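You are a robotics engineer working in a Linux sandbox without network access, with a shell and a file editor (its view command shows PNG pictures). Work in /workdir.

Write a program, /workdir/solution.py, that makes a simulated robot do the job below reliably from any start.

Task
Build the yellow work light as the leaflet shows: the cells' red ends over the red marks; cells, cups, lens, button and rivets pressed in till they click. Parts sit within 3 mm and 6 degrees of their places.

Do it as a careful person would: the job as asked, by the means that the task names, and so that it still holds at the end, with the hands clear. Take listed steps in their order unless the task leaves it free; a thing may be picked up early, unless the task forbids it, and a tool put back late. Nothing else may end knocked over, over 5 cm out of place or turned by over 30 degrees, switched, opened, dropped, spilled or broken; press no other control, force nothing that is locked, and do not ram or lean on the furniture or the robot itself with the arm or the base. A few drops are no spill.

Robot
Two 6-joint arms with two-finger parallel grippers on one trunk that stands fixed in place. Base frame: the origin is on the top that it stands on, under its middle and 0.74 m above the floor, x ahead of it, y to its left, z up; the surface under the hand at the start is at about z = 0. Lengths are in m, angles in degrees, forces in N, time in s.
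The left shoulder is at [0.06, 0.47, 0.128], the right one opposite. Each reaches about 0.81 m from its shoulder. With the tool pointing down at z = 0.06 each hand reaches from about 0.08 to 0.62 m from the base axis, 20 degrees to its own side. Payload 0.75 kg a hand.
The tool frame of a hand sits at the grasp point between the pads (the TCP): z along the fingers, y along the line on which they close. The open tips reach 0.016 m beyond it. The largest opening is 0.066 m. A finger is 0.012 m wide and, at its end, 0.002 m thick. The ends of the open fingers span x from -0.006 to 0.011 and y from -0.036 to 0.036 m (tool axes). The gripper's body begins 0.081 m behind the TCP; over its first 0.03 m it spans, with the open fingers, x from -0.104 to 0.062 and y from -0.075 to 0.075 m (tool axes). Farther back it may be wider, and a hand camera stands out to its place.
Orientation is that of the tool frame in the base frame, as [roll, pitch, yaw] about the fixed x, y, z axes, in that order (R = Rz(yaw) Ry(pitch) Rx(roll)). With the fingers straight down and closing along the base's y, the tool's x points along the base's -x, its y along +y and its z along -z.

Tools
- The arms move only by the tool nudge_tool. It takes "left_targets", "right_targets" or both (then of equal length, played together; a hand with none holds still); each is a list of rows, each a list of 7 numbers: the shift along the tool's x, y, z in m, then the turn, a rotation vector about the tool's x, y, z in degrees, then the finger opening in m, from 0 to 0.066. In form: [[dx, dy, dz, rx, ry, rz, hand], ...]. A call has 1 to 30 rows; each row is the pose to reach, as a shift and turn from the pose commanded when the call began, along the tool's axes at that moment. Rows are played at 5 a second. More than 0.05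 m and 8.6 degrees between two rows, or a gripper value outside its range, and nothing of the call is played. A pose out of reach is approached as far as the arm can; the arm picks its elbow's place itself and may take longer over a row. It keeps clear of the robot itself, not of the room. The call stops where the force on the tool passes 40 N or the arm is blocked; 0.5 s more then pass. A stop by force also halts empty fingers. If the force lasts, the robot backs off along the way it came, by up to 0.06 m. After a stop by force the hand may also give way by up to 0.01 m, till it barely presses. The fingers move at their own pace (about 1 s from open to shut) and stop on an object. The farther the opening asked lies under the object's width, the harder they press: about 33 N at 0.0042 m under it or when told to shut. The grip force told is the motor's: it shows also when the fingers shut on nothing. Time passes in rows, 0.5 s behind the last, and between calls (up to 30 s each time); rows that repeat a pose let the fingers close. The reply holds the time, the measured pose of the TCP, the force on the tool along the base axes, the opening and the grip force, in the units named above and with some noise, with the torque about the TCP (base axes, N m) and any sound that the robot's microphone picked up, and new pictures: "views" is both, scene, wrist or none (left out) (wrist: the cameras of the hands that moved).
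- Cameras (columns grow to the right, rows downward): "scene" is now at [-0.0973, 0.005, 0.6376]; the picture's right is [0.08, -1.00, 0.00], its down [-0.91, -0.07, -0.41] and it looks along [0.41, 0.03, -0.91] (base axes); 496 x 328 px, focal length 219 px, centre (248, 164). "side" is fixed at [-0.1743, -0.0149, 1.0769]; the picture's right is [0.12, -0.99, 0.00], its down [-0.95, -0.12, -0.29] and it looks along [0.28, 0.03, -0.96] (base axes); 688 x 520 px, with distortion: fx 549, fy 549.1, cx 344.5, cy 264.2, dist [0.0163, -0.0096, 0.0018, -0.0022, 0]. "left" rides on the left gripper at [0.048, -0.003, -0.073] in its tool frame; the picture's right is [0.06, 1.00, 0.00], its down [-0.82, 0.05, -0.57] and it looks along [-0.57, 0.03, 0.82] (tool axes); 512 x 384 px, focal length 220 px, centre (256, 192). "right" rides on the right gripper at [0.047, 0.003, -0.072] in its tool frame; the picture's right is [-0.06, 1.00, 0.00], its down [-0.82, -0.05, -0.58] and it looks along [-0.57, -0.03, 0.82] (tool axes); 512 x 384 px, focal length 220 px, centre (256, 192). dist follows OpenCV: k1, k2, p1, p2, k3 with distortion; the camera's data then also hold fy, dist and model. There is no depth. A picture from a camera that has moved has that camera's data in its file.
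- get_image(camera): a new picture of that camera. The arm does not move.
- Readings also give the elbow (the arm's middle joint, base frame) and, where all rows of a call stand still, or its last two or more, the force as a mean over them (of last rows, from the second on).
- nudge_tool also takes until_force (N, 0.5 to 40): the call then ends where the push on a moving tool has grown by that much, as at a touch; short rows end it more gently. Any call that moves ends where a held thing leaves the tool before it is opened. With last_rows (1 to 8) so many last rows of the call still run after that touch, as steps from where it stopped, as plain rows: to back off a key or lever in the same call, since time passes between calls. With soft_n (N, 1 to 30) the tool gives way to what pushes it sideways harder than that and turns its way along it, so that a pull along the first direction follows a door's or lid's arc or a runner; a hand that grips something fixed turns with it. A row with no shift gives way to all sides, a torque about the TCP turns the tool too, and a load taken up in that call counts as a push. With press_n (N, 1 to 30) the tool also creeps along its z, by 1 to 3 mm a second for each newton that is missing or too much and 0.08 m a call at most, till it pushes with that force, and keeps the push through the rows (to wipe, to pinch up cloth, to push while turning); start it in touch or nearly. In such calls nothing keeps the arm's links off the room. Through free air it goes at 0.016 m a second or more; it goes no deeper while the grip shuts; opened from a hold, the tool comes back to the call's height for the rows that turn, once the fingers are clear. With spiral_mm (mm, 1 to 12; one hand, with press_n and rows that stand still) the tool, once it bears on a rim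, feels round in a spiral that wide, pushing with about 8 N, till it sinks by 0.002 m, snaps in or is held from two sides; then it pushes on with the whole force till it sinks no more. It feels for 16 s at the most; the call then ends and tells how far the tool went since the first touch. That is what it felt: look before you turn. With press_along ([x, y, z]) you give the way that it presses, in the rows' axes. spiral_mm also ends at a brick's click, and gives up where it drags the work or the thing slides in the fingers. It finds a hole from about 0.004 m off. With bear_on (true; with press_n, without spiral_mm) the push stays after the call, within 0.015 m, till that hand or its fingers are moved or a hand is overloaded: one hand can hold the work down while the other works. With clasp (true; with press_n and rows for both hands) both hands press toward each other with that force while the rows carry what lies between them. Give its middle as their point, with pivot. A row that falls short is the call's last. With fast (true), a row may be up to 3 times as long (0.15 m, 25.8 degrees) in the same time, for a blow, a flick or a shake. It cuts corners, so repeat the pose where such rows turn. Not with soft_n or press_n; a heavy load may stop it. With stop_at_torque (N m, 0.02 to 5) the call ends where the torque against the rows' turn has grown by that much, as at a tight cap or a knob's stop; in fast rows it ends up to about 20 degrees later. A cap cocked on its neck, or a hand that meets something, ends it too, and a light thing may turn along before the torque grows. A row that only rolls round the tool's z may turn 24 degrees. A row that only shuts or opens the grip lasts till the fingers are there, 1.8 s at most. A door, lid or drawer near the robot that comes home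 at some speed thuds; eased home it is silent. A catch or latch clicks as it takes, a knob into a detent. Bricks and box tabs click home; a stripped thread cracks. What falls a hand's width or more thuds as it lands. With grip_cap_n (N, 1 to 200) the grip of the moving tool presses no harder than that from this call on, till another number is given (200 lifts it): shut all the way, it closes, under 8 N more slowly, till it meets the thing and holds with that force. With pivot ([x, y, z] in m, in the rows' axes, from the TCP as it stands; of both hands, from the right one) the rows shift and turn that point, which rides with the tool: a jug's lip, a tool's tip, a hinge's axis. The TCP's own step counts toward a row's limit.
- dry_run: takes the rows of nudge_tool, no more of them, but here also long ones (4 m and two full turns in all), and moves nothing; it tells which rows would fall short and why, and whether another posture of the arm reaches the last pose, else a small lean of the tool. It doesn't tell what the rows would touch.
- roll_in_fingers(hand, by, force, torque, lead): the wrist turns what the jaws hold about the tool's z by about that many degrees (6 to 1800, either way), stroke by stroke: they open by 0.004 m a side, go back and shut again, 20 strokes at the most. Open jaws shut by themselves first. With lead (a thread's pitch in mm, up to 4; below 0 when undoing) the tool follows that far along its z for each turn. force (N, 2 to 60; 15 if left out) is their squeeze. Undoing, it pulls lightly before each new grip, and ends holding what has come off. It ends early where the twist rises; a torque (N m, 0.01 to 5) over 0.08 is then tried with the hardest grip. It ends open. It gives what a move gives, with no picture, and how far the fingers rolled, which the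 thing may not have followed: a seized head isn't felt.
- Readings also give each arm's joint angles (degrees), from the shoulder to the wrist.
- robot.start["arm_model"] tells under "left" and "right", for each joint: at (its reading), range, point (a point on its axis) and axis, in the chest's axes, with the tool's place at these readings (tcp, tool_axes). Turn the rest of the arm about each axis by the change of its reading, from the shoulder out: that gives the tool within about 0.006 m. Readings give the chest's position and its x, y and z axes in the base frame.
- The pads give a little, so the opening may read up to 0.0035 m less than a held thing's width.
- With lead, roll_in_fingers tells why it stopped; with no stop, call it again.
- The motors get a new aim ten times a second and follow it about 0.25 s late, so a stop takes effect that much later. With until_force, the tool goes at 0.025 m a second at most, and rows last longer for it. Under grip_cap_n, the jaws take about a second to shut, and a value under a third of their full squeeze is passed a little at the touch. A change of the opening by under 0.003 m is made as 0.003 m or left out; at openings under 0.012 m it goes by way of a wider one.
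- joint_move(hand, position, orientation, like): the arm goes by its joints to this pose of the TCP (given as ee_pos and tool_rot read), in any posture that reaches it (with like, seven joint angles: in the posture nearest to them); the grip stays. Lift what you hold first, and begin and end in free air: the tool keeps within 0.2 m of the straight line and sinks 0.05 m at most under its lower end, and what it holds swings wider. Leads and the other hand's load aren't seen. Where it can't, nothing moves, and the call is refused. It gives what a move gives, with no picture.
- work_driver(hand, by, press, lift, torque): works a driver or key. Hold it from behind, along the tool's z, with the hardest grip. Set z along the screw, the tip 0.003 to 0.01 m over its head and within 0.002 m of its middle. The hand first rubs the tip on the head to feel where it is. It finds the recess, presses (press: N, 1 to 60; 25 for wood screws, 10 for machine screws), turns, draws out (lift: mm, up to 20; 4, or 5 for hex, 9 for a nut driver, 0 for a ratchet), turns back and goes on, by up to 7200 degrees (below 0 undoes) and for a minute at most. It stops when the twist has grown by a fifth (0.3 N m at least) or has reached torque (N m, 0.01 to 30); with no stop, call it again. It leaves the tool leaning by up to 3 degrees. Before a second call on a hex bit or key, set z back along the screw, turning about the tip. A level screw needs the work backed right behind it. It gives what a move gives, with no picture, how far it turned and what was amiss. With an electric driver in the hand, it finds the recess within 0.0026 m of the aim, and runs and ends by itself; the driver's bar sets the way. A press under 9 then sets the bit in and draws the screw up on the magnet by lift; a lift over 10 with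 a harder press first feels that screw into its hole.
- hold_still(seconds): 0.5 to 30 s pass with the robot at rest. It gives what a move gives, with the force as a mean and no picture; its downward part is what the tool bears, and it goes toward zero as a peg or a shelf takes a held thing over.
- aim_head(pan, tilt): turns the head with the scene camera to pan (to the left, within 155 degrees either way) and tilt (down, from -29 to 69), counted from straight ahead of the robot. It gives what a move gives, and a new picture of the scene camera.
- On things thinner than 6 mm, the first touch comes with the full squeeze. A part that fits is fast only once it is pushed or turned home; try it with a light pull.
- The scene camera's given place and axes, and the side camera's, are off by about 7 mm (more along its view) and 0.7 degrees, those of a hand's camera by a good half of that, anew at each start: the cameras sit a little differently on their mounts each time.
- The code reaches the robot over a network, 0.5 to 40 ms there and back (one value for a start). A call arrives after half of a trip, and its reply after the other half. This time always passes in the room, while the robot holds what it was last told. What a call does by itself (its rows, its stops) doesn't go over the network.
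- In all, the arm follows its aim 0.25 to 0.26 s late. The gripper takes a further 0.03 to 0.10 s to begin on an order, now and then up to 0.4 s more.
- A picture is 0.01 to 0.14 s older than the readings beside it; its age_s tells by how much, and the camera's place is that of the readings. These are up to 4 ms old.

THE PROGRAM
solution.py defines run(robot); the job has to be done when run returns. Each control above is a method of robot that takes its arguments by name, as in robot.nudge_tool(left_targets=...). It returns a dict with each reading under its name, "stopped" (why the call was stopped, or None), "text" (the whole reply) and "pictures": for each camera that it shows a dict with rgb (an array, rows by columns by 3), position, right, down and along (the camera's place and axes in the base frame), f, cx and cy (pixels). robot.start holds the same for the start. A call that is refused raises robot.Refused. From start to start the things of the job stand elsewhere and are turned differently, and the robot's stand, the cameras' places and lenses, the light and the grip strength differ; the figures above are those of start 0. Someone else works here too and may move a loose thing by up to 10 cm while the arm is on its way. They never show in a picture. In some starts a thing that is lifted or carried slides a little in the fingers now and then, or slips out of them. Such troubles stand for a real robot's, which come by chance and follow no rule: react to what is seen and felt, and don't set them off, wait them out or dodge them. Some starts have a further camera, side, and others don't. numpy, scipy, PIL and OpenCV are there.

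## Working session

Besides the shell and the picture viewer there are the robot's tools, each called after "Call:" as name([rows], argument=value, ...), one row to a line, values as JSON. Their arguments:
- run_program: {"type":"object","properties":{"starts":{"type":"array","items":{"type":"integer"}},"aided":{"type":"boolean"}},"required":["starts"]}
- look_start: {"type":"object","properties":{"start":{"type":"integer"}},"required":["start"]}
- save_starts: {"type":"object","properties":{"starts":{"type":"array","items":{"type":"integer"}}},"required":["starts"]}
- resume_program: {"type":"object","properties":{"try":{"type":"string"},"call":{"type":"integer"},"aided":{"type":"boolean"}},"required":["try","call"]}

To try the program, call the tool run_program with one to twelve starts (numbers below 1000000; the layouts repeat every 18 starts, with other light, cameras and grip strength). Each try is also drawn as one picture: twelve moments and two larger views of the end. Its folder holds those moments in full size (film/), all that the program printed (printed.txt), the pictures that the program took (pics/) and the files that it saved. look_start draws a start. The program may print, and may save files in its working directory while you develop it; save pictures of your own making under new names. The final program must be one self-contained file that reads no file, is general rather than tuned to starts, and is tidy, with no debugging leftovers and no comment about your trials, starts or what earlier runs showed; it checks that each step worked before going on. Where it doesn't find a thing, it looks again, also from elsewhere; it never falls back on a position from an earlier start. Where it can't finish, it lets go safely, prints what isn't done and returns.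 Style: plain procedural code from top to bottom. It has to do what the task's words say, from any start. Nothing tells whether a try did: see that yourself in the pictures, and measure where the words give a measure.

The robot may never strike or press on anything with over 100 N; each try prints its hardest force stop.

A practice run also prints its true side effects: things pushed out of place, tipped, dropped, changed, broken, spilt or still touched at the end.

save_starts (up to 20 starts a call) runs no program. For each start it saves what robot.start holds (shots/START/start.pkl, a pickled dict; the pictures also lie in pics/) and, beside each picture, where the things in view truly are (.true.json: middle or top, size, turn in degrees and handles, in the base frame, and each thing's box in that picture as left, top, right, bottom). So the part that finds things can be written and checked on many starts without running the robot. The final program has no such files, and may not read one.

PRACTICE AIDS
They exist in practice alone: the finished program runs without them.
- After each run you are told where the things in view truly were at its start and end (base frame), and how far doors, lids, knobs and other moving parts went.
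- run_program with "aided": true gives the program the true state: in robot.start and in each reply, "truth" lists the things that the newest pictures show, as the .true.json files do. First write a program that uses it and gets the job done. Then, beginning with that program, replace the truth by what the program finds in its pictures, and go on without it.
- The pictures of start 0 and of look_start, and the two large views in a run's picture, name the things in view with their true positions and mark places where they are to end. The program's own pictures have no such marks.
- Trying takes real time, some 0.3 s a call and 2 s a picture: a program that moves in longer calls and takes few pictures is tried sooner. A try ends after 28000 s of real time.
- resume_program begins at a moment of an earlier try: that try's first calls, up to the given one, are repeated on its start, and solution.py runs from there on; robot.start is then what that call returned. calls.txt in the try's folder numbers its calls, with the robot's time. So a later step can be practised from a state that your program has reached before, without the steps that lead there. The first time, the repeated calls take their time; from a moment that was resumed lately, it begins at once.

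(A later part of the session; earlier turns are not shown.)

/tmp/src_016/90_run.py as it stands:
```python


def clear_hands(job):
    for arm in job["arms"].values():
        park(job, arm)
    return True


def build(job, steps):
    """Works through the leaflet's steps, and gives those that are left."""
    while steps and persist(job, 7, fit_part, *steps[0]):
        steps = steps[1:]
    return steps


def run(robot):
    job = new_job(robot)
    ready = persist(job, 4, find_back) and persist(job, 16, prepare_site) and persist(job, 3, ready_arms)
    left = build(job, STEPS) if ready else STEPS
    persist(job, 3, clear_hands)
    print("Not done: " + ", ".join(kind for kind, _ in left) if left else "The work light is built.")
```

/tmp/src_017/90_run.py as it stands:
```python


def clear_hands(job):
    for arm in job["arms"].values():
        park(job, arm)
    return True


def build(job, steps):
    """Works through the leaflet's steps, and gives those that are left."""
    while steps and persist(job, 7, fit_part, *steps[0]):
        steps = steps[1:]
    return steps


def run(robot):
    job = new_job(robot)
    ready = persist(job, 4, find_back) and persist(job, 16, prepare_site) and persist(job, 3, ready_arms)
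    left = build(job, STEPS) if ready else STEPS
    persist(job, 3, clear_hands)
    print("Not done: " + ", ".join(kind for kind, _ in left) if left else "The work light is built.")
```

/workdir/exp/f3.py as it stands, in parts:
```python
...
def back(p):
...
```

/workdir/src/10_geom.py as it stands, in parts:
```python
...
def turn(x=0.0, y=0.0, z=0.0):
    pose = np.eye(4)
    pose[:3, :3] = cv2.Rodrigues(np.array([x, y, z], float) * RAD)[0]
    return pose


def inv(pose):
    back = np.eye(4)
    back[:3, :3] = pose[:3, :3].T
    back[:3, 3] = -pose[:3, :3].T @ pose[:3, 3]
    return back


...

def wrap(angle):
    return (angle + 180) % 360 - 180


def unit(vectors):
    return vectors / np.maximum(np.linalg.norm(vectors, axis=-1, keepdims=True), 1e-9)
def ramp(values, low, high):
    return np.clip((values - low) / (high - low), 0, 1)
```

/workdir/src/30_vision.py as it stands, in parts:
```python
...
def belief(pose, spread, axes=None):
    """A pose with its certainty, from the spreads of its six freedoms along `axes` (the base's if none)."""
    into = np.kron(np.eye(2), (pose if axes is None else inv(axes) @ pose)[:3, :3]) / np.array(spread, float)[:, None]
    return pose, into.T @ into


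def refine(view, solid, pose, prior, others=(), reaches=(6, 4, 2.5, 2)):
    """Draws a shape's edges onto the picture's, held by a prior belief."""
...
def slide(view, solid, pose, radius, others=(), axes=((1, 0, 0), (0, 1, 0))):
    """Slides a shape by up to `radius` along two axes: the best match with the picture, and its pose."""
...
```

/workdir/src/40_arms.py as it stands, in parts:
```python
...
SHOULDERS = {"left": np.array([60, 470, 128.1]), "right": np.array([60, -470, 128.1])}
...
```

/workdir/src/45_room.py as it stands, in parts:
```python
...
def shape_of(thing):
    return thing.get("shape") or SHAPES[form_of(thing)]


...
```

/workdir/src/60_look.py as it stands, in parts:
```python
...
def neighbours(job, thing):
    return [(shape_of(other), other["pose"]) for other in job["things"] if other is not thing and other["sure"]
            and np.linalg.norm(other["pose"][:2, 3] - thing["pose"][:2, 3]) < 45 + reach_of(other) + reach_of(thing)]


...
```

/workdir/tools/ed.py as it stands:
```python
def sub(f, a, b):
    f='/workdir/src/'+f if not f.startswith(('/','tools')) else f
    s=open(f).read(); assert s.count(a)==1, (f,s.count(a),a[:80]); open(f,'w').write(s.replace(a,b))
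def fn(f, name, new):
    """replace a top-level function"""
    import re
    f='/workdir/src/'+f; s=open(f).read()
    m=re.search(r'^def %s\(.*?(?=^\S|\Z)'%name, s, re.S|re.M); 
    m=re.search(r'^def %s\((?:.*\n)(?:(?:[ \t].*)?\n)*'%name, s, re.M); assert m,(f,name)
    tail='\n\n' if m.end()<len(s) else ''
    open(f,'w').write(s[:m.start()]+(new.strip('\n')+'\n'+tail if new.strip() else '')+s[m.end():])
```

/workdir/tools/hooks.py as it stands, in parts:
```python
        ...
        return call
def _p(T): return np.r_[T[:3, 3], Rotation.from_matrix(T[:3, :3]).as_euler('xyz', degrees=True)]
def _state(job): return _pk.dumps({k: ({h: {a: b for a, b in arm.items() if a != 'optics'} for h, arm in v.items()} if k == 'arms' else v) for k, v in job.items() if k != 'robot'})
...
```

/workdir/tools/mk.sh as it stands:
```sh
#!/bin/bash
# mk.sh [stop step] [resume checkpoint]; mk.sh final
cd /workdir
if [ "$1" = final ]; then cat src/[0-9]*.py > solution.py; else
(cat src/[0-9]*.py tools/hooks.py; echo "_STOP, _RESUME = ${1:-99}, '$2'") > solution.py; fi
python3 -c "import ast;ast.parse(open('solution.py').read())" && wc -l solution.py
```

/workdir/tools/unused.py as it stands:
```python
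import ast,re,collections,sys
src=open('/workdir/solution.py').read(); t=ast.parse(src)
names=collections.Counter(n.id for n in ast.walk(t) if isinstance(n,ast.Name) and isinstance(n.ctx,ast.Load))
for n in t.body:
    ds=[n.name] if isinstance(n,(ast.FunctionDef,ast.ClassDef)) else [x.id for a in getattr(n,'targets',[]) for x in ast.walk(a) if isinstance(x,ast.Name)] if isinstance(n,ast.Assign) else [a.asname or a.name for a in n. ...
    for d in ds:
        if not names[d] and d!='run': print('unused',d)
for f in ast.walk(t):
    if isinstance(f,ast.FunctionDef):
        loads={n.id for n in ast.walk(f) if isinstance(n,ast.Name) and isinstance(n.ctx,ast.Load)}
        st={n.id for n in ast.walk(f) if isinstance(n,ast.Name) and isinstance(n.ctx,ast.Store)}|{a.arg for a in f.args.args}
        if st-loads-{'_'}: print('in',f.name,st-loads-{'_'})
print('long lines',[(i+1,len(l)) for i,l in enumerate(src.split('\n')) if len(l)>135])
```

```bash
cd /workdir; cat src/80_work.py src/90_run.py
```

```text
# ---------------------------------------------------------------------------------------------
# Picking up, laying down and pressing in
# ---------------------------------------------------------------------------------------------

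ASIDES = [(0, 0), (0, 0), (0, 0), (1, 0.7), (-1, -0.7), (-1, 0.7), (1, -0.7)]


def pick(job, thing, choice):
    arm, grasp, kind = choice["arm"], choice["grasp"], thing["kind"]
    hover = apply(thing["pose"], skin(kind))[:, 2].max() - apply(thing["pose"] @ grasp, TIP[:3, 3])[2] + 10
    arm["tried"] += [thing["pose"] @ grasp, choice["target"] @ grasp]
    take_turn(job, arm)
    if not seen_by(job, thing, arm["hand"]):
        locate_around(job, look_at(job, arm, thing), thing["pose"][:3, 3])
    arm["grip"] = choice["opening"]
    travel(job, arm, raised(thing["pose"] @ grasp, hover + 8))
    run_up(job, arm, raised(thing["pose"] @ grasp, hover))
    if not locate(job, look(job, arm), thing, 9, 0.4):
        raise Trouble("the %s has moved" % kind)
    goal = thing["pose"] @ grasp
    align(job, arm, raised(goal, hover), TIP[:3, 3], 1.3)
    sink(job, arm, goal)
    if height_over(arm, goal) > 3:
        rise(job, arm, hover)
        raise Trouble("the fingers did not get round the %s" % kind)
    set_grip(job, arm, 0)
    arm.update(held=thing, width=choice["width"], hold=inv(stepped(grasp, step_between(goal, tool(arm)) * (1, 0, 1, 0, 1, 0))))
    if not on_light(job, kind, thing["pose"]):
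        thing["home"] = thing["pose"]
    check_hold(arm)
    rise(job, arm, 22)
    check_hold(arm)
    find_hold(job, arm, look(job, arm))


def let_go(job, arm, height):
    """Opens a little, but not so far that the fingers' backs bear on anything, and goes up."""
    thing = arm["held"]
    thing["pose"], arm["held"] = tool(arm) @ arm["hold"], None
    set_grip(job, arm, arm["width"] + 6)
    if arm["opening"] < arm["grip"] - 0.8:
        set_grip(job, arm, arm["opening"] - 3.2)
    rise(job, arm, height)
    set_grip(job, arm, 66)


def lay_down(job, arm, target):
    thing = arm["held"]
    travel(job, arm, raised(target, 20) @ inv(arm["hold"]))
    find_hold(job, arm, look(job, arm))
    run_up(job, arm, raised(target, 10) @ inv(arm["hold"]))
    align(job, arm, raised(target, 10) @ inv(arm["hold"]), arm["hold"][:3, 3], 3)
    sink(job, arm, raised(target, -2) @ inv(arm["hold"]))
    ease_off(job, arm)
    let_go(job, arm, apply(target, skin(thing["kind"]))[:, 2].max() + 20)
    thing["pose"] = resting(job, thing["kind"], thing["pose"])[0]
    locate(job, look(job, arm), thing, 12)


def no_grip(job, thing):
    job["daring"] = min(job["daring"] + 3, 15)
    return Trouble("the %s cannot be gripped" % thing["kind"])


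def set_aside(job, thing, site, then=None):
    thing["troubles"] = thing.get("troubles", 0) + 1
    choice = plan_aside(job, thing, site, then)
    if choice is None:
        raise no_grip(job, thing)
    pick(job, thing, choice)
    lay_down(job, choice["arm"], choice["target"])
    thing.update(troubles=0, laid=True)


def put_back(job, arm):
    """Lays the held part where it came from, or on another free spot."""
    thing = arm["held"]
    around = obstacles(job, thing)
    for spots in chain([[thing["home"]]], islice(free_spots(job, thing, job["back"]["pose"]), 10)):
        costs = [pose_cost(arm, spot @ inv(arm["hold"]), arm["width"] + 7, around, 45) for spot in spots]
        if min(costs) < np.inf:
            return lay_down(job, arm, spots[np.argmin(costs)])
    raise Trouble("there is no room for the %s" % thing["kind"])


def feel(job, arm):
    """Feels round in a small spiral for a deep hole. On anything shallow this would only drag the light along."""
    play(job, arm, [arm["aim"]] * 2, press_n=6, spiral_mm=3, press_along=(-tool(arm)[2, :3]).tolist())
    arm.update(aim=arm["joints"], adrift=True)


def press(job, arm, forces):
    """Bears straight down with the fingertips, harder and harder, till something clicks."""
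    aim, give, clicks = aim_at(arm, arm["joints"]), yielding(arm, arm["joints"]), job["clicks"]
    for force in forces:
        reply = play(job, arm, [aim + give * (force - less) for less in (3, 0, 0)])
        if job["clicks"] > clicks or reply["stopped"]:
            break
    ease_off(job, arm)


def track_light(job, view):
    """Corrects the light's pose as far as a picture adds to what is known."""
    back = job["back"]
    fit = refine(view, shape_of(back), back["pose"], belief(back["pose"], (1, 1, 1, 0.3, 0.3, 0.3)), neighbours(job, back), (4, 3, 2.5, 2))
    if fit["score"] > 0.4 and fit["count"] > 15:
        back["pose"] = fit["pose"]


def doubt_at(point, certainty):
    """How far sideways a point of the light may be off, where a picture gives its pose this certainty."""
    lever = np.c_[np.eye(3), np.cross(np.eye(3), point).T * RAD][:2]
    return np.sqrt(np.linalg.eigvalsh(lever @ np.linalg.inv(certainty / 8 + belief(np.eye(4), (5, 5, 2, 1, 1, 3))[1]) @ lever.T).max())


def foresee(job, arm, pose):
    """The certainty that a picture from this pose would give of the light, past the held part."""
    back, view = job["back"], dict(arm["optics"], pose=pose @ arm["mount"])
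    lines = outline(view, shape_of(back), back["pose"], [(shape_of(arm["held"]), pose @ arm["hold"])])
    seen = inv(view["pose"]) @ back["pose"]
    slopes = edge_slopes(view, seen, lines["edges"][:, :3], image_normals(view, seen, lines["edges"])[1])
    return 0.6 * slopes.T @ (slopes * lines["weight"][:, None])


def find_light(job, view):
    job["light lost"] = not any(locate(job, view, job["back"], radius, least) for least in (0.65, None) for radius in (10, 28))
    return not job["light lost"]


def sight_seat(job, arm, goal, seat):
    """Looks at the light past the held part, from near the pose at which the part goes in."""
    back, around, choices = job["back"], obstacles(job, arm["held"]), []
    beside = unit(goal[:3, 1] * (1, 1, 0))
    for forth, aside in ((forth, aside) for forth in (-15, 15, 50, 85) for aside in (0, -60, 60)):
        pose = within_reach(arm, shift(*(forth * np.cross((0, 0, 1), beside) + aside * beside)) @ raised(goal, 30))
        if suits(arm, pose, 0) and clearance(around, apply(pose, moving_points(arm)), 8) >= 8:
            choices.append((doubt_at(seat, foresee(job, arm, pose)), np.hypot(forth, aside) / 250, pose))
    for doubt, _, pose in sorted(choices, key=lambda choice: sum(choice[:2]))[:3]:
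        travel(job, arm, pose, easing=0.6)
        if find_light(job, look(job, arm)) and doubt_at(seat, back["certainty"]) < doubt + 1.2:
            return
    raise Trouble("the %s's seat is not in sight" % arm["held"]["kind"])


def held_level(job, arm, place):
    """Whether the held part is still level. One that has pivoted on a wall would jam if it were pressed."""
    find_hold(job, arm, look(job, arm))
    return (arm["held"]["pose"] @ inv(job["back"]["pose"] @ place))[2, 2] > np.cos(4 * RAD)


def correct_depth(arm, early):
    """A part that touches down too early lies farther along the camera's line of sight than was thought."""
    sight = unit((arm["hold"] - arm["mount"])[:3, 3])
    drop = -tool(arm)[2, :3] @ sight
    if drop > 0.5 and early > 0:
        arm["hold"] = shift(*sight * min(early, 5) / drop) @ arm["hold"]


def insert(job, arm, place):
    """Brings the held part between its guides, presses it if it is to click, and lets go."""
    back, kind, clicks = job["back"], arm["held"]["kind"], job["clicks"]
    fit = FITS[kind]
    hover, pressed, presses = fit["entry"] - fit["release"] + 5, fit["clicks"] and not fit["release"], 0

    def goal(height, aside=(0, 0)):
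        return back["pose"] @ shift(*aside, height) @ place @ inv(arm["hold"])

    def under(height):
        return job["clicks"] > clicks or height_over(arm, goal(-fit["release"])) < height

    for attempt, aside in enumerate(ASIDES):
        sight_seat(job, arm, goal(hover), place[:3, 3])
        travel(job, arm, goal(hover + 5), 4)
        run_up(job, arm, goal(hover))
        view = look(job, arm)
        find_hold(job, arm, view)
        track_light(job, view)
        align(job, arm, goal(hover, aside), arm["hold"][:3, 3], 0.6)
        sink(job, arm, goal(0 if fit["release"] else -2, aside))
        check_hold(arm)
        if not under(fit["guided"]) and attempt % 2 and kind in ("button", "rivet"):
            feel(job, arm)
        elif kind == "rivet":
            correct_depth(arm, height_over(arm, goal(hover - 5.5)))
        if pressed and job["clicks"] == clicks and under(max(fit["guided"], 6)) and (kind != "cell" or held_level(job, arm, place)):
            press(job, arm, (10, 17, 24, 31))
            presses += 1
        if job["clicks"] > clicks or under(fit["snug"] + 0.25 * attempt) and (attempt or not pressed):
            return let_go(job, arm, 45)
        rise(job, arm, 10 - height_over(arm, goal(hover)))
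        if presses == 3:
            break
    raise Trouble("the %s does not go in" % kind)


def tamp(job, thing):
    """Presses a part that stands in its guides with the fingertips."""
    kind, back = thing["kind"], job["back"]
    top = apply(inv(back["pose"]), thing["pose"][:3, 3] * (1, 1, 0) + (0, 0, apply(thing["pose"], skin(kind))[:, 2].max()))
    opening, around = 12 if kind == "cup" else 0, obstacles(job, thing)
    choices = [(arm, shift(*top) @ turn(z=yaw) @ turn(y=180 - lean) @ inv(TIP), lean)
               for arm in job["arms"].values() for yaw in range(0, 360, 30) for lean in (0, 12, -12, 24)]
    costs = [pose_cost(arm, back["pose"] @ place, opening, around, 40) + abs(lean) / 4
             + 20 * (not can_press(arm, back["pose"] @ place, opening))
             + np.linalg.norm(step_between(tool(arm), back["pose"] @ place)) / 150 for arm, place, lean in choices]
    if min(costs) == np.inf:
        raise Trouble("the %s cannot be pressed" % kind)
    arm, place, _ = choices[np.argmin(costs)]
    arm["tried"].append(back["pose"] @ place)
    take_turn(job, arm)
    arm["grip"] = opening
    travel(job, arm, raised(back["pose"] @ place, 22))
    clicks, meant = job["clicks"], inv(back["pose"]) @ thing["pose"]
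    if not find_light(job, look(job, arm)):
        raise Trouble("the light is not where it was")
    thing["pose"] = back["pose"] @ meant
    run_up(job, arm, raised(back["pose"] @ place, 8))
    align(job, arm, raised(back["pose"] @ place, 8), TIP[:3, 3], 1.2)
    sink(job, arm, raised(back["pose"] @ place, -14))
    if job["clicks"] == clicks:
        press(job, arm, (12, 19, 26, 33, 50))
    rise(job, arm, 45)
    set_grip(job, arm, 66)


# ---------------------------------------------------------------------------------------------
# One step of the leaflet, and getting over troubles
# ---------------------------------------------------------------------------------------------

def add_to_light(job, thing, seat):
    back, (x, y, z) = job["back"], seat[:3, 3]
    if thing["kind"] == "cell":
        added = [box(x - 32.3, x + 20.3, -6.5, 6.5, 5, 19, "green", False), box(x + 20.3, x + 32.3, -6.5, 6.5, 5, 19, "red", False)]
    else:
        added = [(kind, tuple(np.add(size, (x, y, z, x, y, z) if kind == "box" else (x, y, z, z, 0, 0))), surface, edges)
                 for kind, size, surface, edges in SOLIDS[form_of(thing)] if (kind, surface) != ("box", "hole")]
    back["solids"] = back.get("solids", SOLIDS["back"]) + added
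    back["shape"] = shape(back["solids"], 2.5)
    forget(job, thing)
    job["left"][thing["kind"]] -= 1
    job["daring"] = 0
    for arm in job["arms"].values():
        arm["tried"] = []


def next_part(job, kind):
    """The part to take next: one that was left on the light, else the least tried and nearest."""
    misled = sum(kind == other for other, _ in job["refuted"]) % 4 > 1
    for search in (sweep, survey) if misled else (survey, sweep):
        if not things_of(job, kind):
            search(job, kind)
    if not things_of(job, kind):
        job["refuted"] = []
        raise Trouble("no %s is in sight" % kind)
    return min(things_of(job, kind), key=lambda thing: (
        not on_light(job, kind, thing["pose"]), thing.get("troubles", 0),
        from_shoulder(nearer_arm(job, thing)["hand"], thing["pose"][:3, 3]) * (not thing.get("laid"))))


def lies_home(job, view, thing, seat):
    """Whether a picture shows a part lying level and down on its seat."""
    found = locate(job, view, thing, 6)
    off = inv(job["back"]["pose"] @ seat) @ thing["pose"]
    return found and np.linalg.norm(off[:2, 3]) < 3.5 and off[2, 3] < 2.8 and off[2, 2] > np.cos(3.5 * RAD)


def fit_part(job, kind, seat):
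    """One go at a step of the leaflet; tells whether the step is done."""
    if np.linalg.norm((job["site"] - job["back"]["pose"])[:2, 3]) > 40 and not any(prepare_site(job) for _ in range(8)):
        return False
    thing = next_part(job, kind)
    if not inspect(job, nearer_arm(job, thing), thing):
        return False
    targets = seats(job, kind, seat)
    choice = plan(job, thing, thing["pose"], targets, DEAREST)
    if choice is None:
        set_aside(job, thing, job["back"]["pose"], targets)
        return False
    arm, place = choice["arm"], inv(job["back"]["pose"]) @ choice["target"]
    pick(job, thing, choice)
    clicks = job["clicks"]
    insert(job, arm, place)
    view = look(job, arm)
    track_light(job, view)
    if FITS[kind]["clicks"] and job["clicks"] == clicks:
        tamp(job, thing)
    done = job["clicks"] > clicks if FITS[kind]["clicks"] else lies_home(job, view, thing, seat)
    if done:
        add_to_light(job, thing, seat)
    return done


def regain_light(job):
    """Finds the light again, with the head's camera if a hand's does not, and with it what lies on it."""
    back, before = job["back"], job["back"]["pose"]
    riders = [thing for thing in job["things"] if on_light(job, thing["kind"], thing["pose"])]
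    if not seek(job, nearer_arm(job, back), back):
        seen = glimpse(job, "back" if job["left"]["front"] else "front", before)
        back["pose"] = seen @ turn(z=0 if seen[:3, 0] @ before[:3, 0] > 0 else 180)
        if not seek(job, nearer_arm(job, back), back):
            back["pose"] = before
            raise Trouble("the light is not in sight")
    for thing in riders:
        thing["pose"] = back["pose"] @ inv(before) @ thing["pose"]
    job["light lost"] = False


def recover(job):
    """Frees the hands after a trouble, and finds the light again if it was lost."""
    for arm in job["arms"].values():
        thing = arm["held"]
        if thing and not holding(arm):
            thing.update(pose=resting(job, thing["kind"], tool(arm) @ arm["hold"])[0], sure=False)
            arm["held"] = None
            rise(job, arm, 35)
        if arm["held"]:
            put_back(job, arm)
        elif arm["grip"] < 66:
            rise(job, arm, 20)
            set_grip(job, arm, 66)
    if job["light lost"]:
        regain_light(job)


def prepare_site(job):
    """One go at getting the back to where it can be built on; tells whether it is there."""
    back = job["back"]
    site, near = choose_site(job)
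    if np.linalg.norm(step_between(site, back["pose"])[[0, 1, 5]]) < 12:
        job["site"] = site
        return True
    arm = nearer_arm(job, back)
    for gap, thing in near:
        if not thing["sure"]:
            inspect(job, arm, thing)
            return False
    if near and near[0][0] < 14:
        if inspect(job, arm, near[0][1]):
            set_aside(job, near[0][1], site)
        return False
    choice = plan(job, back, back["pose"], [site, site @ turn(z=180)])
    if choice is None:
        raise no_grip(job, back)
    job["light lost"] = True
    pick(job, back, choice)
    lay_down(job, choice["arm"], choice["target"])
    job["light lost"], job["site"] = False, site
    return True


# ---------------------------------------------------------------------------------------------
# The whole job
# ---------------------------------------------------------------------------------------------

def new_job(robot):
    """All that the program knows of the arms, the things on the table and its own progress."""
    arms = {hand: {"hand": hand, "offsets": np.zeros(6), "mount": nominal_mount(hand), "known": False,
                   "grip": 66.0, "adrift": True, "held": None, "tried": []} for hand in SHOULDERS}
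    job = {"robot": robot, "arms": arms, "things": [], "refuted": [], "bias": np.zeros(3), "leaflet": None,
           "light lost": False, "clicks": 0, "daring": 0,
           "left": {kind: max(1, sum(kind == step[0] for step in STEPS)) for kind in FOOTPRINTS}}
    take_readings(job, robot.start)
    for arm in arms.values():
        arm["aim"] = arm["joints"]
    return job


def persist(job, tries, step, *details):
    """Has so many goes at a step, and tells whether one of them did it."""
    for _ in range(tries):
        try:
            recover(job)
            if step(job, *details):
                return True
        except (Trouble, np.linalg.LinAlgError) as trouble:
            print("Trying again:", trouble)
    return False


def find_room(job):
    """Finds the leaflet, which also tells where the wall and the next work place are."""
    clear_hands(job)
    for pan, tilt in GLANCES:
        job["leaflet"] = find_leaflet(scene_view(job, pan, tilt))
        if job["leaflet"] is not None:
            return True
    return False


def find_back(job):
    """Finds the light's back, and learns the nearer arm from it."""
    back = job["back"] = next_part(job, "back")
    if not calibrate(job, nearer_arm(job, back)):
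        forget(job, back)
    return back["sure"]


def correct_head(job):
    """Learns from the back, whose place is known now, how far off the head's camera is."""
    bias = (job["back"]["pose"] - glimpse(job, "back", job["back"]["pose"]))[:3, 3]
    if np.linalg.norm(bias) < 50:
        shift_rough(job, bias)
    return True


def ready_arms(job):
    job["light lost"] = not all(arm["known"] or calibrate(job, arm) for arm in job["arms"].values())
    return not job["light lost"]


def build(job, steps):
    """Works through the leaflet's steps, and gives those that are left."""
    while steps and persist(job, 20, fit_part, *steps[0]):
        steps = steps[1:]
    return steps


def run(robot):
    job = new_job(robot)
    preparations = ((2, find_room), (4, find_back), (2, correct_head), (16, prepare_site), (4, ready_arms))
    ready = all(persist(job, tries, step) for tries, step in preparations)
    left = build(job, STEPS) if ready else STEPS
    job["light lost"] = False
    persist(job, 3, clear_hands)
    print("Not done: " + ", ".join(kind for kind, _ in left) if left else "The work light is built.")
```

```bash
cd /workdir; python3 - <<'E'
exec(open('/workdir/tools/ed.py').read())
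sub('10_geom.py','''def wrap(angle):
    return (angle + 180) % 360 - 180


''','')
sub('80_work.py','for gap, thing in near:','for _, thing in near:')
sub('80_work.py','''    fit = refine(view, shape_of(back), back["pose"], belief(back["pose"], (1, 1, 1, 0.3, 0.3, 0.3)), neighbours(job, back), (4, 3, 2.5, 2))
''','''    prior = belief(back["pose"], (1, 1, 1, 0.3, 0.3, 0.3))
    fit = refine(view, shape_of(back), back["pose"], prior, neighbours(job, back), (4, 3, 2.5, 2))
''')
s=open('tools/hooks.py').read()
s=s.replace("def _p(T):","def wrap(a): return (a + 180) % 360 - 180\ndef _p(T):",1)
open('tools/hooks.py','w').write(s)
E
grep -n "wrap(" tools/*.py | grep -v "_wrap" | head; cat src/50_survey.py src/60_look.py
```

```text
tools/hooks.py:27:def wrap(a): return (a + 180) % 360 - 180
tools/hooks.py:50:        if abs(c[0]) < 110 and abs(c[1]) < 32 and t is not b[0]: out.append('%s%s y%d t%d' % (t['name'].split()[-1], c, wrap(t['yaw'] - b[0]['yaw']), t['tilt']))


# ---------------------------------------------------------------------------------------------
# Searching the whole table
# ---------------------------------------------------------------------------------------------

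GLANCES = ((0, 66), (20, 60), (-20, 60), (45, 62), (-45, 62), (0, 52))
CELL, MAP_HEIGHT = 2.0, 8.0
MAP = np.stack(np.meshgrid(np.arange(-90, 690, CELL), np.arange(-640, 660, CELL), [MAP_HEIGHT], indexing="ij"), -1)[:, :, 0]

# What to look for, from large to small: length, width, the height at which it shows, and the
# least match that counts.
FOOTPRINTS = {
    "back": (210, 60, 10, 0.4), "front": (214, 70, 17, 0.35), "stand": (180, 80, 6, 0.4), "strip": (144, 48, 8, 0.4),
    "lens": (142, 37, 8, 0.3), "cell": (65, 18, 9, 0.3), "button": (17, 17, 9, 0.2), "switch": (36, 36, 6, 0.15),
    "cup": (31, 31, 11, 0.2), "rivet": (13, 13, 6, 0.12),
}


def hide(view, points):
    """Leaves out of a picture what lies within the outline of these points."""
    local = apply(inv(view["pose"]), points)
    if local[:, 2].min() > 20:
        cv2.fillConvexPoly(view["open"], cv2.convexHull(np.int32(np.clip(project(view, local), -5000, 5000))), 0)


def table_maps(view):
    """The table as seen from straight above: where it is in sight, and how much each spot looks like each thing."""
    local = apply(inv(view["pose"]), MAP)
    pixels = project(view, local)
    sight = np.float32((local[..., 2] > 50) & (local[..., 2] < 5.5 * view["f"]) & (sample(view["open"], pixels) > 0.99))
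    features = sample(view["features"], pixels)
    covered = sight * ramp(features[..., 1], 0.05, 0.12)
    for spread in (0.09, 0.05):
        mat = sight * np.exp(-((features / np.float32([4 * spread, spread, spread])) ** 2).sum(axis=2))
        features -= cv2.blur(features * mat[..., None], (51, 51)) / (cv2.blur(mat, (51, 51))[..., None] + 0.01)
    bright, warm, green = features.transpose(2, 0, 1)
    coloured = np.maximum(ramp(warm, 0.35, 0.6), ramp(abs(green), 0.08, 0.18))
    other = np.maximum(np.maximum(ramp(warm, 0.025, 0.09), ramp(abs(bright - 0.05), 0.15, 0.4)), coloured)
    plain = other * (1 - coloured)
    square = np.ones((11, 11))
    seen = np.zeros_like(sight)
    bare = cv2.findNonZero(cv2.morphologyEx(np.uint8(sight * (other < 0.5)), cv2.MORPH_OPEN, square))
    if bare is not None:
        cv2.fillConvexPoly(seen, cv2.convexHull(bare), 1)
    seen = cv2.erode(seen, np.ones((5, 5))) * sight
    maps = {
        "leaflet": covered, "mat": sight - covered,
        "back": ramp(warm, 0.4, 0.7),
        "front": ramp(-bright, 0.35, 0.6),
        "stand": plain * ramp(-bright, -0.2, -0.05) * ramp(bright, -0.7, -0.5),
        "strip": plain * ramp(bright + warm, -0.1, 0.7),
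        "lens": plain * ramp(bright, -0.1, 0.02),
        "cell": np.maximum(ramp(green, 0.08, 0.2) * ramp(bright, -0.7, -0.5), ramp(warm, 0.4, 0.7) * ramp(-green, 0.05, 0.15)),
        "button": ramp(warm, 0.35, 1.0),
        "switch": np.maximum(ramp(green, 0.05, 0.15), ramp(-bright, 0.3, 0.6)),
        "cup": plain * ramp(cv2.morphologyEx(bright, cv2.MORPH_GRADIENT, square), 0.1, 0.5),
        "rivet": (1 - coloured) * ramp(warm, 0.0, 0.08) * ramp(cv2.morphologyEx(bright, cv2.MORPH_TOPHAT, square), 0.03, 0.3) * ramp(bright, -0.05, 0.15),
    }
    return seen, {kind: np.float32(image) for kind, image in maps.items()}


def patch(along, across, length, width):
    """Which spots lie on a footprint: a round one if it is as long as wide."""
    if length == width:
        return np.float32(np.hypot(along, across) <= length / 2)
    return np.float32((abs(along) <= length / 2) & (abs(across) <= width / 2))


def best_match(images, kernels):
    """The best place on the map for one kernel to each image; the kernels are keyed by their heading."""
    best = (-np.inf, None, None)
    for yaw, pair in kernels.items():
        scores = sum(cv2.filter2D(image, -1, kernel, borderType=cv2.BORDER_CONSTANT) for image, kernel in zip(images, pair))
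        if scores.max() > best[0]:
            best = (scores.max(), MAP.reshape(-1, 3)[scores.argmax()], yaw)
    return best


def kernel_axes(size, yaw):
    x, y = np.meshgrid(*[np.arange(-(size // 4), size // 4 + 1) * CELL] * 2, indexing="ij")
    return x * np.cos(yaw * RAD) + y * np.sin(yaw * RAD), y * np.cos(yaw * RAD) - x * np.sin(yaw * RAD)


def on_level(view, point, height):
    """The point of that height which the camera sees in line with this one."""
    eye = view["pose"][:3, 3]
    return eye + (point - eye) * (height - eye[2]) / (point[2] - eye[2])


def find_leaflet(view):
    """The middle of the leaflet's foot, with x pointing away from the robot."""
    _, maps = table_maps(view)
    kernels = {}
    for yaw in np.arange(-15, 15.1, 1.5):
        along, across = kernel_axes(500, yaw)
        foot, behind = patch(along - 6, across, 12, 420), patch(along - 70, across, 116, 400)
        before, beside = patch(along + 6, across, 12, 420), patch(along - 6, abs(across) - 226, 12, 26)
        kernels[yaw] = (foot / foot.sum(), 0.7 * before / before.sum() + 0.3 * beside / beside.sum() - behind / behind.sum())
    score, point, yaw = best_match((maps["leaflet"], maps["mat"]), kernels)
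    return flat(*on_level(view, point, 0)[:2], yaw) if score > 1.35 else None


def find_things(seen, maps, view, wanted, refuted=(), stands=()):
    """The kinds and rough places of up to so many things of each kind, except where they proved not to be."""
    free, stand, found = seen.copy(), np.zeros_like(seen), []
    for known in stands:
        stand = patch(*apply(inv(known["pose"]), MAP).transpose(2, 0, 1)[:2], 192, 92)
    for kind, point in refuted:
        maps[kind] *= np.linalg.norm(MAP[..., :2] - point, axis=2) > 22
    for kind, (length, width, height, least) in FOOTPRINTS.items():
        kernels = {}
        for yaw in range(0, 180, 6) if length > width else (0,):
            along, across = kernel_axes(length + 40, yaw)
            inside = patch(along, across, length, width)
            ring = patch(along, across, length + 20, width + 20) - patch(along, across, length + 4, width + 4)
            kernels[yaw] = (inside / inside.sum(), -0.7 * ring / ring.sum())
        for _ in range(wanted.get(kind, 0)):
            usable = free if kind in ("cell", "button", "switch", "rivet") else free * (1 - stand)
            score, point, yaw = best_match((maps[kind] * usable, np.maximum(maps[kind] * usable, 0.4 * (1 - seen))), kernels)
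            if score < least:
                break
            found.append({"kind": kind, "pose": flat(*on_level(view, point, height)[:2], yaw) @ lying(kind), "sure": False})
            along, across, _ = apply(inv(flat(*point[:2], yaw)), MAP).transpose(2, 0, 1)
            cover = patch(along, across, length + 12, width + 12)
            if kind in ("back", "front"):
                beyond = patch(along, across, length + 70, width + 12) * cv2.dilate(np.float32(maps[kind] > 0.5), np.ones((5, 5)))
                cover = np.maximum(cover, beyond)
            stand, free = (cover, free) if kind == "stand" else (stand, free * (1 - cover))
    return found


def cube(middle, *half):
    return middle + np.array([(i, j, k) for i in SIDES for j in SIDES for k in SIDES]) * half


def hide_room(job, view):
    """Leaves out of a picture the leaflet, the wall and the robot."""
    hide(view, apply(job["leaflet"], [(x, 214 * side, z) for x, z in ((-3, 0), (150, 270), (195, 0)) for side in SIDES]))
    for y in range(-750, 750, 150):
        hide(view, apply(job["leaflet"], cube((290, y + 75, 0), 105, 76, 0)))
    hide(view, np.vstack([cube((0, 0, 5), 55, 55, 5), cube((-150, 0, 400), 25, 25, 1)]))
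    for hand, arm in job["arms"].items():
        shoulder, wrist, a = SHOULDERS[hand], apply(tool(arm), (0, 0, -WRIST_TO_TCP)), np.arange(0, 360, 30) * RAD
        foot = [np.c_[shoulder[0] + 108 * np.cos(a), shoulder[1] + 108 * np.sin(a), z + 0 * a] for z in (0, 20)]
        hide(view, np.vstack(foot + [cube(shoulder, 35), cube(shoulder - (120, 0, 90), 45)]))
        hide(view, np.vstack([cube(shoulder, 30), cube(arm["elbow"], 30)]))
        hide(view, np.vstack([cube(wrist, 40), cube(arm["elbow"], 40)]))
        hide(view, apply(tool(arm), cube((-20, 0, -90), 85, 80, 110)))


def take_stock(job, view):
    """Takes from a picture anew all the things that have not been made sure of."""
    hide_room(job, view)
    for thing in job["things"]:
        if thing["sure"] and thing["kind"] != "stand":
            hide(view, apply(thing["pose"], corners(shape_of(thing), 8)))
    seen, maps = table_maps(view)
    seen *= MAP[..., 1] > right_edge(job)
    job["things"] = [thing for thing in job["things"] if thing["sure"]
                     or not seen.flat[np.linalg.norm(MAP - thing["pose"][:3, 3], axis=2).argmin()]]
    wanted = {kind: count - len(things_of(job, kind)) for kind, count in job["left"].items()}
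    job["things"] += find_things(seen, maps, view, wanted, job["refuted"], things_of(job, "stand"))


def things_of(job, kind):
    return [thing for thing in job["things"] if thing["kind"] == kind]


def scene_view(job, pan, tilt):
    picture = call(job, "aim_head", pan=pan, tilt=tilt)["pictures"]["scene"]
    return make_view(picture, shift(*job["bias"]) @ given_pose(picture))


def glimpse(job, kind, otherwise):
    """The rough pose at which the head's camera sees a thing of this kind, if it sees one."""
    clear_hands(job)
    view = scene_view(job, *GLANCES[0])
    hide_room(job, view)
    found = find_things(*table_maps(view), view, {kind: 1})
    return found[0]["pose"] if found else otherwise


def survey(job, kind):
    """Looks the table over with the head's camera, turning it till a thing of this kind is known."""
    clear_hands(job)
    for pan, tilt in GLANCES:
        take_stock(job, scene_view(job, pan, tilt))
        if things_of(job, kind):
            return


# ---------------------------------------------------------------------------------------------
# Close looks with a hand's camera
# ---------------------------------------------------------------------------------------------

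REACHES = (6, 4, 3, 2.5, 2, 2)
ROUND = ("cup", "button")


def nominal_mount(hand):
    side = np.sign(SHOULDERS[hand][1])
    right, along = unit(np.array([0.0595 * side, 0.998, 0])), unit(np.array([-0.574, 0.0343 * side, 0.818]))
    mount = shift(47.5, -3 * side, -72.5)
    mount[:3, :3] = Rotation.from_matrix(np.array([right, np.cross(along, right), along]).T).as_matrix()
    return mount


def look(job, arm):
    picture = play(job, arm, [arm["aim"]], views="wrist")["pictures"][arm["hand"]]
    view = make_view(picture, tool(arm) @ arm["mount"])
    hide_fingers(view, arm["mount"], arm["opening"])
    arm["optics"] = {key: view[key] for key in ("f", "centre", "open")}
    if arm["held"]:
        arm["held"]["pose"] = tool(arm) @ arm["hold"]
    return dict(view, picture=picture, hand=arm["hand"])


def neighbours(job, thing):
    return [(shape_of(other), other["pose"]) for other in job["things"] if other is not thing and other["sure"]
            and np.linalg.norm(other["pose"][:2, 3] - thing["pose"][:2, 3]) < 45 + reach_of(other) + reach_of(thing)]


def reach_of(thing):
    return FOOTPRINTS[thing["kind"]][0] / 2


def on_light(job, kind, pose):
    if kind in ("back", "stand"):
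        return False
    x, y, z = apply(inv(job["back"]["pose"]), pose[:3, 3])
    return abs(x) < 105 and abs(y) < 28 and z > 8


def resting(job, kind, pose):
    """The belief that a thing rests on the table, the stand or the light, about where the pose puts it."""
    if on_light(job, kind, pose):
        return belief(pose, (6, 6, 3, 3, 3, 5 if len(SHAPES[kind]["boxes"]) else 0.1), pose)
    foot = pose @ inv(lying(kind))
    gap = min([np.linalg.norm(np.maximum(abs(apply(inv(stand["pose"]), foot[:3, 3])[:2]) - (90, 40), 0))
               for stand in things_of(job, "stand") if kind != "stand"], default=99)
    leaning = kind == "cell" and gap < 33
    level = flat(foot[0, 3], foot[1, 3], heading(foot[:, 0]), 6 if gap == 0 else 2 * leaning)
    spread = (20, 20, 2.5 if gap < 10 or leaning else 1, 0.5, 8 if leaning else 0.5, 0.1 if kind in ROUND else 15)
    return belief(level @ lying(kind), spread, level)


def search_turns(job, thing, radius):
    """By which angles a thing may be turned from how it is thought to lie."""
    kind = thing["kind"]
    if kind in ROUND or radius < 20 or on_light(job, kind, thing["pose"]):
        return (0,)
    circle = 180 if kind in ("back", "switch", "lens") else 360
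    if radius > 50 or kind in ("switch", "rivet"):
        return range(-circle // 2, circle // 2, 6 if reach_of(thing) > 50 else 15)
    return [flip + yaw for flip in range(0, 180 if thing["sure"] else circle, 180) for yaw in (0, -4, 4, -8, 8)]


def pictured(job, pose):
    """Whether a find lies behind the leaflet's foot, and so is only a drawing on it."""
    x, y, _ = apply(inv(job["leaflet"]), pose[:3, 3])
    return x > 15 and abs(y) < 205


def best_fit(job, view, thing, radius):
    """Seeks a thing within `radius` of where it is thought to be."""
    kind, solid, others = thing["kind"], shape_of(thing), neighbours(job, thing)
    view = dict(view, open=view["open"].copy())
    for twin in things_of(job, kind):
        if twin is not thing and twin["sure"] and (radius > 28 or not thing["sure"]):
            hide(view, apply(twin["pose"], skin(kind)))
    starts = [slide(view, solid, footing(thing) @ turn(z=yaw) @ lying(kind), radius, others)
              for yaw in search_turns(job, thing, radius)]
    fits = []
    for _, pose in sorted(starts, key=lambda start: pictured(job, start[1]) - start[0])[:3]:
        level, certainty = resting(job, kind, pose)
        fits.append(refine(view, solid, pose, (shift(*(thing["pose"] - level)[:2, 3]) @ level, certainty), others, REACHES))
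    return max(fits, key=merit)


def locate(job, view, thing, radius, least=None):
    """Sets a thing's pose from a picture, and tells whether it was found there."""
    fit = best_fit(job, view, thing, radius)
    found = fit["score"] > (least or (0.48 if reach_of(thing) > 30 else 0.55)) and fit["count"] > 9 and not pictured(job, fit["pose"])
    if found:
        thing.update(pose=fit["pose"], sure=True, certainty=fit["certainty"], seer=view["hand"])
    return found


def in_sight(view, thing):
    """The share of a thing that lies in the open part of a picture."""
    local = apply(inv(view["pose"]) @ thing["pose"], skin(thing["kind"]))
    return np.mean(sample(view["open"], project(view, local)) * (local[:, 2] > 30) * (np.linalg.norm(local, axis=1) < 330))


def seen_by(job, thing, hand):
    """Whether this hand measured the thing. The two arms agree at the light, but not far from it."""
    return thing is job["back"] or thing["sure"] and thing["seer"] == hand


def locate_around(job, view, point):
    """Finds the things near a point that this hand has not measured yet."""
    for thing in sorted(job["things"], key=lambda thing: -reach_of(thing)):
        near = np.linalg.norm(thing["pose"][:2, 3] - point[:2]) < 130 + reach_of(thing)
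        if near and not seen_by(job, thing, view["hand"]) and in_sight(view, thing) > (0.5 if reach_of(thing) > 50 else 0.9):
            locate(job, view, thing, 28)


def viewpoints(job, arm, point, distance, leans, margin=12):
    """The clear poses from which the camera sees a point from above, with their joint angles and leans."""
    points, around, found = moving_points(arm), obstacles(job, arm["held"]), []
    for lean, roll in leans:
        for yaw in range(0, 360, 30):
            pose = shift(*point) @ turn(z=yaw) @ turn(y=180 - lean) @ turn(x=roll) @ shift(0.14 * distance - 47.5, 0, 72.5 - distance)
            q, swept = joints_for(arm, pose), apply(pose, points)
            if suits(arm, pose, 5) and swept[:, 2].min() > 30 + margin and clearance(around, swept, margin) >= margin:
                found.append((pose, q, np.hypot(lean, roll)))
    return found


def look_at(job, arm, thing, distance=165, margin=12):
    """Takes a picture of a thing, a long one lying across it."""
    def cost(choice):
        pose, q, lean = choice
        lengthwise = abs(pose[:3, 0] @ footing(thing)[:3, 0]) * (reach_of(thing) > 30)
        return lean / 12 + abs(q - arm["joints"])[3:].max() / 150 + abs(q[5]) / 150 + 3 * lengthwise ** 2

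    for leans in (((0, 0), (15, 0), (0, -15), (0, 15)), ((30, 0), (15, -25), (15, 25), (-15, 0), (42, 0))):
        for farther in (0, 45):
            for pose, _, _ in sorted(viewpoints(job, arm, footing(thing)[:3, 3], distance + farther, leans, margin), key=cost)[:4]:
                if find_way(job, arm, pose, margin):
                    travel(job, arm, pose, margin, 0.7)
                    return look(job, arm)
    raise Trouble("the %s cannot be looked at" % thing["kind"])


def nearer_arm(job, thing):
    return min(job["arms"].values(), key=lambda arm: np.linalg.norm(SHOULDERS[arm["hand"]] - thing["pose"][:3, 3]) - 150 * arm["known"])


def other_arm(job, arm):
    return next(other for other in job["arms"].values() if other is not arm)


def take_turn(job, arm):
    park(job, other_arm(job, arm))


def forget(job, thing):
    job["things"] = [other for other in job["things"] if other is not thing]


def seek(job, arm, thing):
    """Looks closely at a thing and at what lies round it, and from farther off if it is not where it was."""
    take_turn(job, arm)
    for distance, radius in ((165, 28), (215, 50), (255, 110)):
        view = look_at(job, arm, thing, distance + reach_of(thing) / 5)
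        found = locate(job, view, thing, radius)
        locate_around(job, view, thing["pose"][:3, 3])
        if found:
            return radius < 50 or locate(job, look_at(job, arm, thing, 165 + reach_of(thing) / 5), thing, 28)
    return False


def sweep(job, kind):
    """Looks the table over with the hands' cameras, spot by spot, till a thing of this kind is known."""
    for x, y in ((x, y * side) for side in SIDES[::-1] for x, y in ((170, 110), (370, 110), (400, 370), (190, 290))):
        spot = {"kind": kind, "pose": shift(x, y) @ lying(kind)}
        arm = nearer_arm(job, spot)
        take_turn(job, arm)
        take_stock(job, look_at(job, arm, spot, 280))
        if things_of(job, kind):
            return


def inspect(job, arm, thing):
    """Makes sure of a loose thing. One that is not there, or never was where a hand can go, is forgotten."""
    try:
        found = seek(job, arm, thing)
    except Trouble:
        if thing["sure"]:
            raise
        found = False
    if not found:
        forget(job, thing)
        job["refuted"].append((thing["kind"], footing(thing)[:2, 3]))
    return found


def find_hold(job, arm, view):
    """Measures how the part sits in the fingers. That it has slid or pivoted is believed only if that fits clearly better."""
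    thing, pose, pads = arm["held"], tool(arm) @ arm["hold"], tool(arm) @ shift(3.5, 0, 10)
    thing["pose"], long = pose, reach_of(thing) > 30
    solid, others = shape_of(thing), neighbours(job, thing)
    axes = pads @ turn(y=heading(-pads[2, (2, 0)]))
    starts = [slide(view, solid, pads @ turn(y=pitch) @ inv(pads) @ pose, 10 if long else 6, others, axes[:3, (0, 2)].T * [[long], [1]])
              for pitch in ((0, -5, 5, -10, 10, -15, 15) if long else (0,))]
    fits = [(1.12, refine(view, solid, pose, belief(pose, (0.5 + 0.5 * long, 0.25, 0.4, 0.5, 0.5, 0.5), axes), others, REACHES))]
    spread = (2, 0.25, 1.5, 0.5, 2, 0.5) if long else (0.4, 0.25, 1.5, 0.5, 0.5, 0.5)
    for _, start in [(0, pose)] + sorted(starts, key=lambda start: -start[0])[:2]:
        fits.append((1, refine(view, solid, start, belief(start, spread, axes), others, REACHES)))
    fit = max(fits, key=lambda pair: pair[0] * merit(pair[1]))[1]
    if fit["score"] > 0.45:
        thing["pose"], arm["hold"] = fit["pose"], inv(tool(arm)) @ fit["pose"]


# ---------------------------------------------------------------------------------------------
# Learning where an arm truly is, from pictures of the light's back
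# ---------------------------------------------------------------------------------------------

def swung(hand, angle):
    """The turn about an arm's waist."""
    return shift(*SHOULDERS[hand]) @ turn(z=angle) @ shift(*-SHOULDERS[hand])


def solve_arm(arm, other, sightings, known, spread):
    """Sets the joints' offsets and the camera's seat that explain the sightings.

    A waist's offset shows only where both arms see the same thing. So this gives the other arm's,
    along with the back's pose and the number of sightings that agree.
    """
    def mounted(x):
        return stepped(TIP, x[9:15]) @ inv(TIP) @ arm["first mount"]

    def placed(x):
        return swung(other["hand"], x[15]) @ flat(*(np.r_[known[:2, 3], heading(known[:, 0])] + x[:3]))

    def misses(x):
        eye, back = mounted(x), placed(x)
        return np.array([weights @ step_between(seen, inv(forward(arm["hand"], q + x[3:9]) @ eye) @ back)
                         for q, seen, weights in sightings])

    spreads = np.r_[spread, spread, spread / 3, 1, 1.5, 1.5, 3, 3, 3, 0.2, 0.2, 0.4, 0.5, 0.5, 0.3, 1]
    x, sizes = np.zeros(16), 0
    for _ in range(4):
        x = least_squares(lambda x: np.r_[(misses(x) / np.hypot(1, sizes / 3)).ravel(), x / spreads], x, method="lm").x
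        sizes = np.linalg.norm(misses(x), axis=1, keepdims=True)
    arm["offsets"], arm["mount"] = x[3:9], mounted(x)
    return placed(x), x[15], np.sum(sizes < 8)


def sight_back(job, arm, view, radius, turns, heights):
    """The back's pose in a picture, without trusting the arm: as a pose, and as a sighting for solve_arm."""
    back = job["back"]
    starts = [slide(view, shape_of(back), raised(back["pose"], z) @ turn(z=yaw), radius) for yaw in turns for z in heights]
    fits = [refine(view, shape_of(back), pose, belief(pose, (30, 30, 30, 10, 10, 10)), reaches=(9, 7, 6) + REACHES)
            for _, pose in sorted(starts, key=lambda start: -start[0])[:4]]
    fit = max(fits, key=merit)
    if fit["score"] < 0.5 or fit["count"] < 40:
        return None, None
    noise = 0.3 * np.linalg.inv(fit["certainty"] + 1e-4 * np.eye(6)) + np.diag([0.2, 0.2, 0.2, 0.05, 0.05, 0.05]) ** 2
    return fit["pose"], (arm["joints"], inv(view["pose"]) @ fit["pose"], np.linalg.inv(np.linalg.cholesky(noise)))


def right_way_round(view, pose):
    """The bare back's pose or its half turn. Little but the white plus signs on its floor tells its ends apart."""
    def brightness(pose):
        return sample(view["features"], project(view, apply(inv(view["pose"]) @ pose, PLUS_SIGNS)))[:, 0].sum()

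    return max((pose, pose @ turn(z=180)), key=brightness)


def spread_out(choices, count):
    """So many viewpoints whose wrists differ most, in the order of the hand's turn."""
    if not choices:
        return []
    wrists = np.array([q[3:] * (1, 1.5, 0.35) for _, q, _ in choices])
    chosen = [int(np.linalg.norm(wrists - wrists.mean(axis=0), axis=1).argmax())]
    while len(chosen) < min(count, len(choices)):
        chosen.append(int(np.linalg.norm(wrists[:, None] - wrists[chosen], axis=2).min(axis=1).argmax()))
    return sorted((choices[number] for number in chosen), key=lambda choice: choice[1][5])


def shift_rough(job, by):
    """Shifts all that is known only from the head's camera."""
    job["bias"], job["leaflet"] = job["bias"] + by, shift(*by) @ job["leaflet"]
    for thing in job["things"]:
        thing["pose"] = thing["pose"] if thing["sure"] else shift(*by) @ thing["pose"]


def correct_waist(job, arm, angle):
    """Swings what an arm has measured along with its waist's offset."""
    swing, before = swung(arm["hand"], angle), job["back"]["pose"]
    arm["offsets"] = arm["offsets"] + (angle, 0, 0, 0, 0, 0)
    for thing in job["things"]:
        thing["pose"] = swing @ thing["pose"] if thing["sure"] else thing["pose"]
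    shift_rough(job, (swing @ before - before)[:3, 3])


def circle_back(job, arm):
    """Pictures the back from all round, solving the arm as it goes. Gives the other arm's waist offset, or None."""
    back, before, other = job["back"], job["back"]["pose"], other_arm(job, arm)
    view = look_at(job, arm, back, 215, 30)
    arm["mount"] = arm["first mount"] = fit_mount(view["picture"], nominal_mount(arm["hand"]), arm["opening"])
    view = look(job, arm)
    pose, sighting = sight_back(job, arm, view, 66, (-8, -4, 0, 4, 8), (-12, 0, 12))
    if pose is not None and not back["sure"]:
        back["pose"] = right_way_round(view, pose)
        pose, sighting = sight_back(job, arm, view, 4, (0,), (0,))
    if pose is None:
        return None
    prior, sightings = (before, 0.6) if back["sure"] else (pose, 100), [sighting]
    back["pose"], waist, agreeing = solve_arm(arm, other, sightings, *prior)
    choices = []
    for leans in (((0, 0), (22, 0), (-12, 0), (8, -20), (8, 20)), ((35, 0), (-25, 0), (25, -22), (25, 22), (0, -32), (0, 32))):
        choices += viewpoints(job, arm, raised(back["pose"], 15)[:3, 3], 175, leans, 18) if len(choices) < 15 else []
    for goal, _, _ in spread_out(choices, 6):
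        if abs(arm["offsets"]).max() > 15:
            return None
        if find_way(job, arm, goal, 15):
            travel(job, arm, goal, 15, 0.6)
            pose, sighting = sight_back(job, arm, look(job, arm), 30, (-3, 0, 3), (0,))
            if pose is not None:
                sightings.append(sighting)
                back["pose"], waist, agreeing = solve_arm(arm, other, sightings, *prior)
    return waist if agreeing >= 3 and len(sightings) >= 4 else None


def calibrate(job, arm):
    """Tells whether the arm is known now; if not, all stays as it was."""
    back, before, waist = job["back"], job["back"]["pose"], None
    take_turn(job, arm)
    try:
        waist = circle_back(job, arm)
    finally:
        pose, back["pose"] = back["pose"], before
        if waist is None:
            arm["offsets"] = np.zeros(6)
    if waist is not None:
        correct_waist(job, other_arm(job, arm), waist)
        back.update(pose=pose, sure=True)
        arm["known"] = True
    return arm["known"]
```

```bash
cd /workdir; python3 - <<'E'
exec(open('/workdir/tools/ed.py').read())
sub('50_survey.py','''    square = np.ones((11, 11))
    seen = np.zeros_like(sight)
''','''    square = np.ones((11, 11))
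    speck = ramp(cv2.morphologyEx(bright, cv2.MORPH_TOPHAT, square), 0.03, 0.3)
    seen = np.zeros_like(sight)
''')
sub('50_survey.py','''ramp(warm, 0.0, 0.08) * ramp(cv2.morphologyEx(bright, cv2.MORPH_TOPHAT, square), 0.03, 0.3) * ramp(bright, -0.05, 0.15),''','''ramp(warm, 0.0, 0.08) * speck * ramp(bright, -0.05, 0.15),''')
sub('60_look.py','''    return min(job["arms"].values(), key=lambda arm: np.linalg.norm(SHOULDERS[arm["hand"]] - thing["pose"][:3, 3]) - 150 * arm["known"])
''','''    return min(job["arms"].values(),
               key=lambda arm: np.linalg.norm(SHOULDERS[arm["hand"]] - thing["pose"][:3, 3]) - 150 * arm["known"])
''')
sub('60_look.py','''    starts = [slide(view, solid, pads @ turn(y=pitch) @ inv(pads) @ pose, 10 if long else 6, others, axes[:3, (0, 2)].T * [[long], [1]])
''','''    ways = axes[:3, (0, 2)].T * [[long], [1]]
    starts = [slide(view, solid, pads @ turn(y=pitch) @ inv(pads) @ pose, 10 if long else 6, others, ways)
''')
E
tools/mk.sh final; python3 tools/unused.py; (OMP_NUM_THREADS=1 timeout 400 python3 tools/mock.py 5 | tail -5); tools/mk.sh
```

```text
2067 solution.py
long lines []
None [] 5 sim743 cpu17 dry56 [ 226.  -24. -150.] views49 bacL1 views50 celL4 celL3 swiL6 strR1 cupR0 cupR0 cupR1 cupR3 froR1 lenL6 butL4 rivL11 rivL12 rivL11 rivR12 [The work light is built.]
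2184 solution.py
```

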